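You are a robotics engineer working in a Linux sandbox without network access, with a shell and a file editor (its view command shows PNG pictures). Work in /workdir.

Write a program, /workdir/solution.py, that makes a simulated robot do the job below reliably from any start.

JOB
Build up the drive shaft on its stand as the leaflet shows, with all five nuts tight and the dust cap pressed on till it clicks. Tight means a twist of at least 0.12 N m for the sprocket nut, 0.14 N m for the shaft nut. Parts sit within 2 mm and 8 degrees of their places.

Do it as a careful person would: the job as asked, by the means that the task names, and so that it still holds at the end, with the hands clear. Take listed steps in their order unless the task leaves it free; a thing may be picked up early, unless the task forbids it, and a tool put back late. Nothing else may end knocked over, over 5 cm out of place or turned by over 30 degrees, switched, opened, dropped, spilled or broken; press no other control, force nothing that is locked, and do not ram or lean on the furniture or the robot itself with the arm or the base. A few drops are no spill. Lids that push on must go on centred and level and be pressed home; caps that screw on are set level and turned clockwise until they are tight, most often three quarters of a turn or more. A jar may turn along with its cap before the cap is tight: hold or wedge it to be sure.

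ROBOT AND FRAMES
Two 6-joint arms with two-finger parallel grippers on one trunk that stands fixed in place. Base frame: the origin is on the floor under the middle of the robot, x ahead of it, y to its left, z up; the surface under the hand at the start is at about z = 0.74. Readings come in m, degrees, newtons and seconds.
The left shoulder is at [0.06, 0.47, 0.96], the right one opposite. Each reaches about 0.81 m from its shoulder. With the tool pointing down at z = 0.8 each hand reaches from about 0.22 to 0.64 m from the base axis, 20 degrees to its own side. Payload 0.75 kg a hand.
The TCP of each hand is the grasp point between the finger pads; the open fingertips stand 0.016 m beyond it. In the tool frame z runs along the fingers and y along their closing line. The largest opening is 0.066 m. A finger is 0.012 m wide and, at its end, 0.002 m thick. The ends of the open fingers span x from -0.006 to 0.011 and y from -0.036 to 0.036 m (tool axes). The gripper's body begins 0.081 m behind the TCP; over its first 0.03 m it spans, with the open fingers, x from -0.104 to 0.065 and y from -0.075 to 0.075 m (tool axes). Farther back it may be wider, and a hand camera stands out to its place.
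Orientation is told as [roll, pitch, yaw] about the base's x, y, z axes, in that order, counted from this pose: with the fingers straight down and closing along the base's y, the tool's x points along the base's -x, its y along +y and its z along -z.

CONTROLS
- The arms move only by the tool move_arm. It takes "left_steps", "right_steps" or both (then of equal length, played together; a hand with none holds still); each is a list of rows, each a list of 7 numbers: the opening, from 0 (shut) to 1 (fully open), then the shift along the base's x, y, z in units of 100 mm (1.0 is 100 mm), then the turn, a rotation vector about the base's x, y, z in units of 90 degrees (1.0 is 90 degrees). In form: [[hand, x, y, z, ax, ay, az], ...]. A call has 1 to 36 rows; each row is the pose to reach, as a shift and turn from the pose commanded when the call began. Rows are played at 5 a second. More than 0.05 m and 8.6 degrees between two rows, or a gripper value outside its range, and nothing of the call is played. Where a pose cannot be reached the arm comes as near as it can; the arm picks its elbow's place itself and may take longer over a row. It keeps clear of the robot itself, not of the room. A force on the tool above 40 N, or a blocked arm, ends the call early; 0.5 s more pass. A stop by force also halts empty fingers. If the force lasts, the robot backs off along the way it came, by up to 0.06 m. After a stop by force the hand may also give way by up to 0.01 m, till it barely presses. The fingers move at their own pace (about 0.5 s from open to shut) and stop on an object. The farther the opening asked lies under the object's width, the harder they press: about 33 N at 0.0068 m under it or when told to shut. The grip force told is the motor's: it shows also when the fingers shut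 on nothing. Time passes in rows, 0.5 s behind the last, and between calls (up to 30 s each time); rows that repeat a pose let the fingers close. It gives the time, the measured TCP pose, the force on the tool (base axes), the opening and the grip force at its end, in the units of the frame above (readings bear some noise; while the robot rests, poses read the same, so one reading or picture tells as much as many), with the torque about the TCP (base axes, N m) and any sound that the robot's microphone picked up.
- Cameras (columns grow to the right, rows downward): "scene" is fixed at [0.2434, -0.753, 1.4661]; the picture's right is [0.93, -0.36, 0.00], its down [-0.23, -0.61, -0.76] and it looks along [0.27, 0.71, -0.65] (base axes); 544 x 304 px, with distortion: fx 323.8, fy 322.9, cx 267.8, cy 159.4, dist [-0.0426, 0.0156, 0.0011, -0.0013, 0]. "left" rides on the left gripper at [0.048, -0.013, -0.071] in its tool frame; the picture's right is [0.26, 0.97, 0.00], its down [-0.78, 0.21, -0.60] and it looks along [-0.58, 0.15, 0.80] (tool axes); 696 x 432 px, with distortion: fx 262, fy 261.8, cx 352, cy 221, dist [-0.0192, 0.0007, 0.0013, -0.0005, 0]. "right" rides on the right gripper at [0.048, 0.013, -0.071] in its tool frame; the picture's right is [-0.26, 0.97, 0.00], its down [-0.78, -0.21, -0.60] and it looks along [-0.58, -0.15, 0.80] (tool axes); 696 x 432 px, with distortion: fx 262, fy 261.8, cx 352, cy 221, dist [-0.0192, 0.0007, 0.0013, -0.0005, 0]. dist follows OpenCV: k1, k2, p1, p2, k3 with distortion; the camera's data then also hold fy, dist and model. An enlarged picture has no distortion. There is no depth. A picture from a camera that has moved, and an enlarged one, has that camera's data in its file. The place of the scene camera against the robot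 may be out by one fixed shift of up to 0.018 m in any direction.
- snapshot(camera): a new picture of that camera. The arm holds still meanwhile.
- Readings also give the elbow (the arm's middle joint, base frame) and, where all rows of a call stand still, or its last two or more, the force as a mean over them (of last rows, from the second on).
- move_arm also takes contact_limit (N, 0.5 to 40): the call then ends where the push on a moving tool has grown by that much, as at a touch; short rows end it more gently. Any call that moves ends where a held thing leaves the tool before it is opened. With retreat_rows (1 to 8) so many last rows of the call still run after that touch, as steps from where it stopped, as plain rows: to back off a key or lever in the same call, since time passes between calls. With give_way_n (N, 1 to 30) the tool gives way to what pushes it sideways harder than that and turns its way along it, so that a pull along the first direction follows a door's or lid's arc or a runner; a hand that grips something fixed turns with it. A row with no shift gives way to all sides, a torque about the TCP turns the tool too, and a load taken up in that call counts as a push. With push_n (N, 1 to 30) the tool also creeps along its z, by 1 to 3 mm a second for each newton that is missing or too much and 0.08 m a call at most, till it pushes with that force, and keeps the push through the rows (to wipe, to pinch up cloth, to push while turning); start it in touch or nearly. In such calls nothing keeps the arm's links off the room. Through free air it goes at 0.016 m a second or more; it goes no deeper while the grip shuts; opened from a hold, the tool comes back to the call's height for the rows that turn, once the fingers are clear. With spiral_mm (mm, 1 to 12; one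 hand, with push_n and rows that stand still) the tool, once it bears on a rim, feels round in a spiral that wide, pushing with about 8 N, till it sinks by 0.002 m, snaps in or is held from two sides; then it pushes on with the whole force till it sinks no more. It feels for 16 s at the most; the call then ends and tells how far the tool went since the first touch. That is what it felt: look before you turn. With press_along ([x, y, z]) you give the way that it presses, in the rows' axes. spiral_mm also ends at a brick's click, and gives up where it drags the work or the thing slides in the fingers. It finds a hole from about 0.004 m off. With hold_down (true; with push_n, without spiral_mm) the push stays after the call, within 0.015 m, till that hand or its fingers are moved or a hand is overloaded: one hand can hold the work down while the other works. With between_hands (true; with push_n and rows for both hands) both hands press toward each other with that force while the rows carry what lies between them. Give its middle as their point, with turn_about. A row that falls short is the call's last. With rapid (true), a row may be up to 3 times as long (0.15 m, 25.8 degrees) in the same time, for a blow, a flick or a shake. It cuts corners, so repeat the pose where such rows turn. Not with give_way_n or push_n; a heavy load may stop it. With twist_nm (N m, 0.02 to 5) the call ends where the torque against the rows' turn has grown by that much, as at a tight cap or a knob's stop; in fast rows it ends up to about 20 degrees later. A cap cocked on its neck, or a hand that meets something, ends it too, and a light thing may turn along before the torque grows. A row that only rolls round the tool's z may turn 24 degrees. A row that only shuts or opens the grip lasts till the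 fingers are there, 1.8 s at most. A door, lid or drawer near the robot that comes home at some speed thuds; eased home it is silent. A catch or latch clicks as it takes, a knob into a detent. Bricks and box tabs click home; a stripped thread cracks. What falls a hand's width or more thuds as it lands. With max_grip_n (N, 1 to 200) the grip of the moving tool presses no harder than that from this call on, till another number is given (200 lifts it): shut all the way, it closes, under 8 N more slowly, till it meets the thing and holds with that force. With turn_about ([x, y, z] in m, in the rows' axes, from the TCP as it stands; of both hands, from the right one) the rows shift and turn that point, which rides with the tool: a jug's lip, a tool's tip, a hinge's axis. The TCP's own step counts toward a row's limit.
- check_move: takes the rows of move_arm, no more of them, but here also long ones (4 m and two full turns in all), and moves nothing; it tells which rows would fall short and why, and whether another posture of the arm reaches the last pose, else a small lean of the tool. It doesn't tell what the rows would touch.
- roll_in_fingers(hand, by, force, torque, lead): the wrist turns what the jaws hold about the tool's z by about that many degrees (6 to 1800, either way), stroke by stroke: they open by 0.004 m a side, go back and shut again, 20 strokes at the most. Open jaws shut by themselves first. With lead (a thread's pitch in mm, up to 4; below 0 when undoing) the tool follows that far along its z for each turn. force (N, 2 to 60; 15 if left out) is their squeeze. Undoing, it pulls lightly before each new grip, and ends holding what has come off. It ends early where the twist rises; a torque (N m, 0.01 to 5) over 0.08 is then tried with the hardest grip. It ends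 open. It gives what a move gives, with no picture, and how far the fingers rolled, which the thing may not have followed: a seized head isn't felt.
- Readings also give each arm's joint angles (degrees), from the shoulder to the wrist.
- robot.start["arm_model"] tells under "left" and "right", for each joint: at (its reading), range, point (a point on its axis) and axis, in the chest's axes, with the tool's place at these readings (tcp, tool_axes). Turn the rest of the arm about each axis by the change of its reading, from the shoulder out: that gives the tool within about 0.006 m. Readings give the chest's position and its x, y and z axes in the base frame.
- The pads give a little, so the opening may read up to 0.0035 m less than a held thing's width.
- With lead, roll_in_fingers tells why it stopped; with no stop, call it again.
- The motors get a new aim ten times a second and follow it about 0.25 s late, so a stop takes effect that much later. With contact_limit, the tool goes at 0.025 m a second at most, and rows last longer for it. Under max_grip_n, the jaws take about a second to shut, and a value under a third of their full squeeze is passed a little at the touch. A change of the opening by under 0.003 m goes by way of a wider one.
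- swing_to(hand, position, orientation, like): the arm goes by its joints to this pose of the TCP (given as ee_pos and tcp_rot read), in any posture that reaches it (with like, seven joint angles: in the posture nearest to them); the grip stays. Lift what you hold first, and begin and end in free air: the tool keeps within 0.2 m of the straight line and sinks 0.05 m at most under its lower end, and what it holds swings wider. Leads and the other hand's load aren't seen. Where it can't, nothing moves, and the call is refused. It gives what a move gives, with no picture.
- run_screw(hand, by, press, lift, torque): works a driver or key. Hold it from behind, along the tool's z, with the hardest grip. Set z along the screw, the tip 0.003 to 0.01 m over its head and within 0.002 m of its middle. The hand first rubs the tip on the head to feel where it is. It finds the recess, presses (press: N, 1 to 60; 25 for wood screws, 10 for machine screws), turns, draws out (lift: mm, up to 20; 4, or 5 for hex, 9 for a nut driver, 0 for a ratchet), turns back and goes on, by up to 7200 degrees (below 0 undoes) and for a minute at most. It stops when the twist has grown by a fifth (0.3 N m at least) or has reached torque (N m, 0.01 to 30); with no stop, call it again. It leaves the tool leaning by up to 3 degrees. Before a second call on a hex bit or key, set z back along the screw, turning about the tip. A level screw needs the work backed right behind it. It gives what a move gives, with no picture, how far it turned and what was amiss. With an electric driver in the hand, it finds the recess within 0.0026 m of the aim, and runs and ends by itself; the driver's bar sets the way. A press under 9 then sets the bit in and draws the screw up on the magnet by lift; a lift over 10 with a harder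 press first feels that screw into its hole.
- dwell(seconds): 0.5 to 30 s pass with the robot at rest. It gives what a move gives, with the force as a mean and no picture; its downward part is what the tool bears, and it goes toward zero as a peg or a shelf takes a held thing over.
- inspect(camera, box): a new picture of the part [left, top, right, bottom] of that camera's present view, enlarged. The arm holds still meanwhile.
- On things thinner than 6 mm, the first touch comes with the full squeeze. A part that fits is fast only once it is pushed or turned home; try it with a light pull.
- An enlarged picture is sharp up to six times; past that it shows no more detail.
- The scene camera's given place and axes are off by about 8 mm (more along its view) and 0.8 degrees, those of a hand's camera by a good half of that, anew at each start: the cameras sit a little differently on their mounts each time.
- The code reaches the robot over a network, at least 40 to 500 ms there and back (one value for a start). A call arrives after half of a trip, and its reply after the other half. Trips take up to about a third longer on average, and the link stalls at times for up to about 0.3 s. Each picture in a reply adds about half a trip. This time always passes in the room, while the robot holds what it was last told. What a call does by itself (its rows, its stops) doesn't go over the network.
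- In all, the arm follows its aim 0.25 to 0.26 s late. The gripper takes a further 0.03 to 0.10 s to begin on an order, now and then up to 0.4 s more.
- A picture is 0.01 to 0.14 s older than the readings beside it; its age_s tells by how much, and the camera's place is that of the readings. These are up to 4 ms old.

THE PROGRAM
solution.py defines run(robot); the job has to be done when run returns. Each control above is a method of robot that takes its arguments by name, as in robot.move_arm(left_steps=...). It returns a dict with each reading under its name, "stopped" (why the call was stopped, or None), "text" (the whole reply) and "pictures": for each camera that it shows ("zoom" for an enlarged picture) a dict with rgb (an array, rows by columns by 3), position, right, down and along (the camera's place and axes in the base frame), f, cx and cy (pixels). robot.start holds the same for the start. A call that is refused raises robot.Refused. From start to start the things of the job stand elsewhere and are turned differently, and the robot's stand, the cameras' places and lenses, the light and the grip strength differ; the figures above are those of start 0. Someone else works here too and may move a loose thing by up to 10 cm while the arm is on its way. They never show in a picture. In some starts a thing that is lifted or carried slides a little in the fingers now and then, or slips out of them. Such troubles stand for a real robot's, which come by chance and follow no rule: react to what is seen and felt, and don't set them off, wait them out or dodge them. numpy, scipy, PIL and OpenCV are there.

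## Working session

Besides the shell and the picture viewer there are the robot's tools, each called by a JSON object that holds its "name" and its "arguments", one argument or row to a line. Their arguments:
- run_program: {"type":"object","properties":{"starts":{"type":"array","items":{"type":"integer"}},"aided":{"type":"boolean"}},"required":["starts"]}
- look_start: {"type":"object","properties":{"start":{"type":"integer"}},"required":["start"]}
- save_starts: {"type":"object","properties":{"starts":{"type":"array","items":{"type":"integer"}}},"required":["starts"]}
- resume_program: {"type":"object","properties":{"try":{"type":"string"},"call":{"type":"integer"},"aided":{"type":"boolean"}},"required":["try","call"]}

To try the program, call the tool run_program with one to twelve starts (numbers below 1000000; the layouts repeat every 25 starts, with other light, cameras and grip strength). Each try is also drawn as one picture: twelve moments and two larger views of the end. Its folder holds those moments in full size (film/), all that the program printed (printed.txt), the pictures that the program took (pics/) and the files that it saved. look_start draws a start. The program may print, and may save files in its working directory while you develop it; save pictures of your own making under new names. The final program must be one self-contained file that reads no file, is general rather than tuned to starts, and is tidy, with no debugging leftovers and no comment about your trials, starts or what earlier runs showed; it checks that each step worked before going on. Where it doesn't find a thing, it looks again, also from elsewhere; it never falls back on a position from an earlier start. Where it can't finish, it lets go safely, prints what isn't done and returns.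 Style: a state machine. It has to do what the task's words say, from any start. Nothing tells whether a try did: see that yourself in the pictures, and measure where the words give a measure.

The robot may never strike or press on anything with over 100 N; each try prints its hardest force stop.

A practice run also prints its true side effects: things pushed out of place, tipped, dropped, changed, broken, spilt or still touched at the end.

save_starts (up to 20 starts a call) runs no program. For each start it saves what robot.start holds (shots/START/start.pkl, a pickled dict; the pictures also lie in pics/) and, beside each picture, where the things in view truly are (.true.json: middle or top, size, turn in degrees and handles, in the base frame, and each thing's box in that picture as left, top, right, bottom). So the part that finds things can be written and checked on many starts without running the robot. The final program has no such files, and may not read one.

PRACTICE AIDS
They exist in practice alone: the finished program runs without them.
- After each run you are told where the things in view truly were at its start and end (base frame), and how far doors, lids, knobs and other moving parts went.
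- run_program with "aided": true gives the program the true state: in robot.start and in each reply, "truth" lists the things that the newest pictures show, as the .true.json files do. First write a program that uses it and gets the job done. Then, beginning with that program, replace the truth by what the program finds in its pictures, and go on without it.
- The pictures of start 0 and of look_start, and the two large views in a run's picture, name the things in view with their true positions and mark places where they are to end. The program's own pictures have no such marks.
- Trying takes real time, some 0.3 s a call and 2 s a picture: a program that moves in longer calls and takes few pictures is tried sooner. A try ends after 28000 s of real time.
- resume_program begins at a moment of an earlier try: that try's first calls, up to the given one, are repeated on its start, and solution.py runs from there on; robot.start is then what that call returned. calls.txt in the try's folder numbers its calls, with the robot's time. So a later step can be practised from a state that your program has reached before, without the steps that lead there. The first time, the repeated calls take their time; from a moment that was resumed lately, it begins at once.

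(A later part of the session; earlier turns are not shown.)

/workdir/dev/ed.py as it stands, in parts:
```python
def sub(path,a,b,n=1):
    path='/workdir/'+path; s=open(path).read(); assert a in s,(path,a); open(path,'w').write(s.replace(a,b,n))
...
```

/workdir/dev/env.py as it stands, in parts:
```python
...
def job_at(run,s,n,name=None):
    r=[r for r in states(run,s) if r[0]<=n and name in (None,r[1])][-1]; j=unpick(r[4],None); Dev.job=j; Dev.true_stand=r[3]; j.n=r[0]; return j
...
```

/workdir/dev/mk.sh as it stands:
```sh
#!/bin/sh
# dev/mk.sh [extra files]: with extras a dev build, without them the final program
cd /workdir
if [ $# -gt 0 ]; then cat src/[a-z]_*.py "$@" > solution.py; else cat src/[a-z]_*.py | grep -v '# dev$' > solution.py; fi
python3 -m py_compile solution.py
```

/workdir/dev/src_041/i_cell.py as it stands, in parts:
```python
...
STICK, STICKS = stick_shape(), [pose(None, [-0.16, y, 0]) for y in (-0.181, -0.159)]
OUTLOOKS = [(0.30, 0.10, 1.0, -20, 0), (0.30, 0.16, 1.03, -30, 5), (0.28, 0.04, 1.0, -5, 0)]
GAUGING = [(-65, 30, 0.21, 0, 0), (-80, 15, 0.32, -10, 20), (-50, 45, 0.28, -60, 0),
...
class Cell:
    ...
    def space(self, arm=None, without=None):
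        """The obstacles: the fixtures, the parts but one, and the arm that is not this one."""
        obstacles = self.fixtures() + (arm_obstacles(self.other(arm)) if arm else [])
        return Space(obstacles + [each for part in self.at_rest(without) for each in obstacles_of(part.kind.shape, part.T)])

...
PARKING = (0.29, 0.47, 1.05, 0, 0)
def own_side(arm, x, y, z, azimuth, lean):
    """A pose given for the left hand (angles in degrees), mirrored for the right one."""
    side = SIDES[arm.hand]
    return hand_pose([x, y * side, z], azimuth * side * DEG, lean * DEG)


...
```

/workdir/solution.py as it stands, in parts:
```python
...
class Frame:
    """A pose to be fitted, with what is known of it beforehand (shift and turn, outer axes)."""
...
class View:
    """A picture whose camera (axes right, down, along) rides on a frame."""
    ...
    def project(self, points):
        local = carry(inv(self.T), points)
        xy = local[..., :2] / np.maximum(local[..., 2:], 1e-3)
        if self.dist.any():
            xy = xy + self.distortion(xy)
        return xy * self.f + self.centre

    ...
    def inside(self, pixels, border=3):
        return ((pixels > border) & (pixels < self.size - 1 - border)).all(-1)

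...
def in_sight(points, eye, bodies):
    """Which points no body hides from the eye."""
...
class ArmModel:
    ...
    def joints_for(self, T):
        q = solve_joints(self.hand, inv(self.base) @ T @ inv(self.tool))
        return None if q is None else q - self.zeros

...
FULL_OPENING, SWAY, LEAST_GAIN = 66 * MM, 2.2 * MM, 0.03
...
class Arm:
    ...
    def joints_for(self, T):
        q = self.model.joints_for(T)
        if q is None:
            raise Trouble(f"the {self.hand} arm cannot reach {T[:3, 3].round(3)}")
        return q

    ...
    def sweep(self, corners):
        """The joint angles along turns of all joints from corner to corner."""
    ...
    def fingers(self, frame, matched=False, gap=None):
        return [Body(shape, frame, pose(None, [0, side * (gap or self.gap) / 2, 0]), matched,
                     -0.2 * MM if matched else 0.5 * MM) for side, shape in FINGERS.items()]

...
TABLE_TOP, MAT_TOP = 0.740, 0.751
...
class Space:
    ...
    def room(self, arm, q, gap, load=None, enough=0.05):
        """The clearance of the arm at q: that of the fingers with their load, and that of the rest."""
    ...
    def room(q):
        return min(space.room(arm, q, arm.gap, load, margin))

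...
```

View /tmp/m.png

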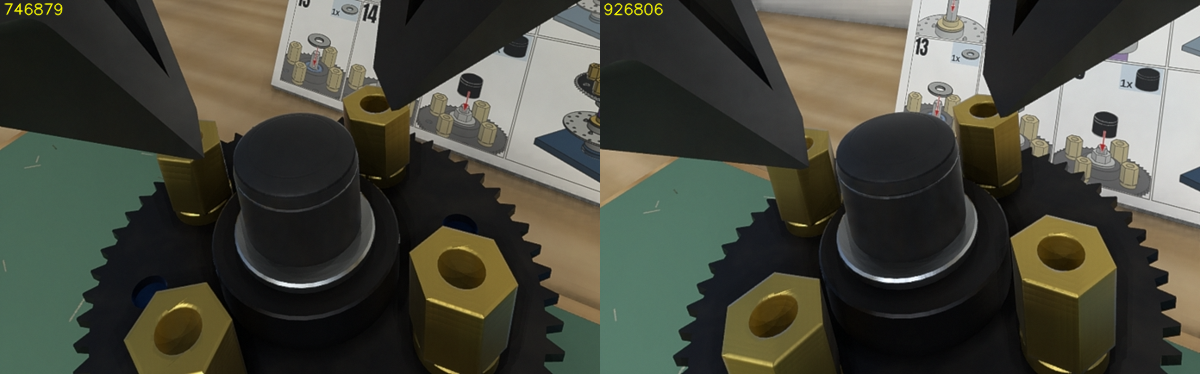

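```bash
cd /workdir; cat > /tmp/e3.py <<'EOF'
exec(open('/workdir/dev/ed.py').read())
sub('src/i_cell.py','(0.28, 0.04, 1.0, -5, 0)]','(0.28, 0.04, 1.0, -5, 0),\n            (0.30, 0.10, 1.0, -45, 0), (0.30, 0.10, 1.0, 5, 0)]')
EOF
python3 /tmp/e3.py; cat > /tmp/t36.py <<'EOF'
exec(open('/workdir/dev/env.py').read())
j=job_at('039',14,92); cell=j.cell; cell.parts=[]
for arm in cell.arms.values():
    other=cell.other(arm); other.q=other.joints_for(own_side(other,*PARKING)); arm.gap=FULL_OPENING; arm.q=arm.joints_for(own_side(arm,*OUTLOOKS[0])); space=cell.space(arm)
    for o in OUTLOOKS+OUTLOOKS[:1]:
        T=own_side(arm,*o); q=arm.joints_for(T); room=min(min(space.room(arm,p,FULL_OPENING)) for p in arm.sweep([q])); arm.q=q
        v=View(arm.first_picture,Frame(T),arm.mount); row=[]
        for x,y in ((.5,-.11),(.5,-.04),(.5,.01),(.5,.06),(.5,.11),(.55,.11),(.6,.01)):
            pts=np.array([[x,y,MAT_TOP+h] for h in np.linspace(.03,.175,20)])
            row.append(int(100*(in_sight(pts,v.T[:3,3],arm.fingers(v.frame))&v.inside(v.project(pts))).mean()))
        print(arm.hand,o,'room %.3f'%room,row)
EOF
OMP_NUM_THREADS=1 timeout 60 python3 /tmp/t36.py; dev/mk.sh; OMP_NUM_THREADS=1 timeout 80 python3 dev/mock.py 23 | tail -1 | cut -c1-200; dev/mk.sh; diff dev/solution_043.py solution.py
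```

```text
left (0.3, 0.1, 1.0, -20, 0) room 0.050 [0, 100, 100, 100, 100, 100, 100]
left (0.3, 0.16, 1.03, -30, 5) room 0.050 [0, 100, 100, 100, 100, 100, 100]
left (0.28, 0.04, 1.0, -5, 0) room 0.050 [0, 100, 100, 100, 100, 100, 100]
left (0.3, 0.1, 1.0, -45, 0) room 0.050 [100, 100, 100, 100, 15, 0, 100]
left (0.3, 0.1, 1.0, 5, 0) room 0.050 [0, 0, 0, 100, 100, 100, 100]
left (0.3, 0.1, 1.0, -20, 0) room 0.050 [0, 100, 100, 100, 100, 100, 100]
right (0.3, 0.1, 1.0, -20, 0) room 0.050 [100, 100, 100, 100, 0, 100, 100]
right (0.3, 0.16, 1.03, -30, 5) room 0.050 [100, 100, 100, 100, 0, 100, 100]
right (0.28, 0.04, 1.0, -5, 0) room 0.050 [100, 100, 100, 100, 0, 0, 100]
right (0.3, 0.1, 1.0, -45, 0) room 0.050 [45, 100, 100, 100, 100, 100, 100]
right (0.3, 0.1, 1.0, 5, 0) room 0.050 [100, 100, 0, 0, 0, 0, 0]
right (0.3, 0.1, 1.0, -20, 0) room 0.050 [100, 100, 100, 100, 0, 100, 100]
1345c1345,1346
< OUTLOOKS = [(0.30, 0.10, 1.0, -20, 0), (0.30, 0.16, 1.03, -30, 5), (0.28, 0.04, 1.0, -5, 0)]
---
> OUTLOOKS = [(0.30, 0.10, 1.0, -20, 0), (0.30, 0.16, 1.03, -30, 5), (0.28, 0.04, 1.0, -5, 0),
>             (0.30, 0.10, 1.0, -45, 0), (0.30, 0.10, 1.0, 5, 0)]
```

```bash
cd /workdir; OMP_NUM_THREADS=1 timeout 200 python3 -u dev/mock.py 22 | tail -2 | cut -c1-200; dev/mk.sh; python3 -c "import solution; print(callable(solution.run), len(solution.OUTLOOKS))"; diff dev/solution_043.py solution.py | wc -l
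```

```text
Step 17: the dust cap is in its place.
The drive shaft is built up, its five nuts are tight and the dust cap has clicked home.
True 5
5
```

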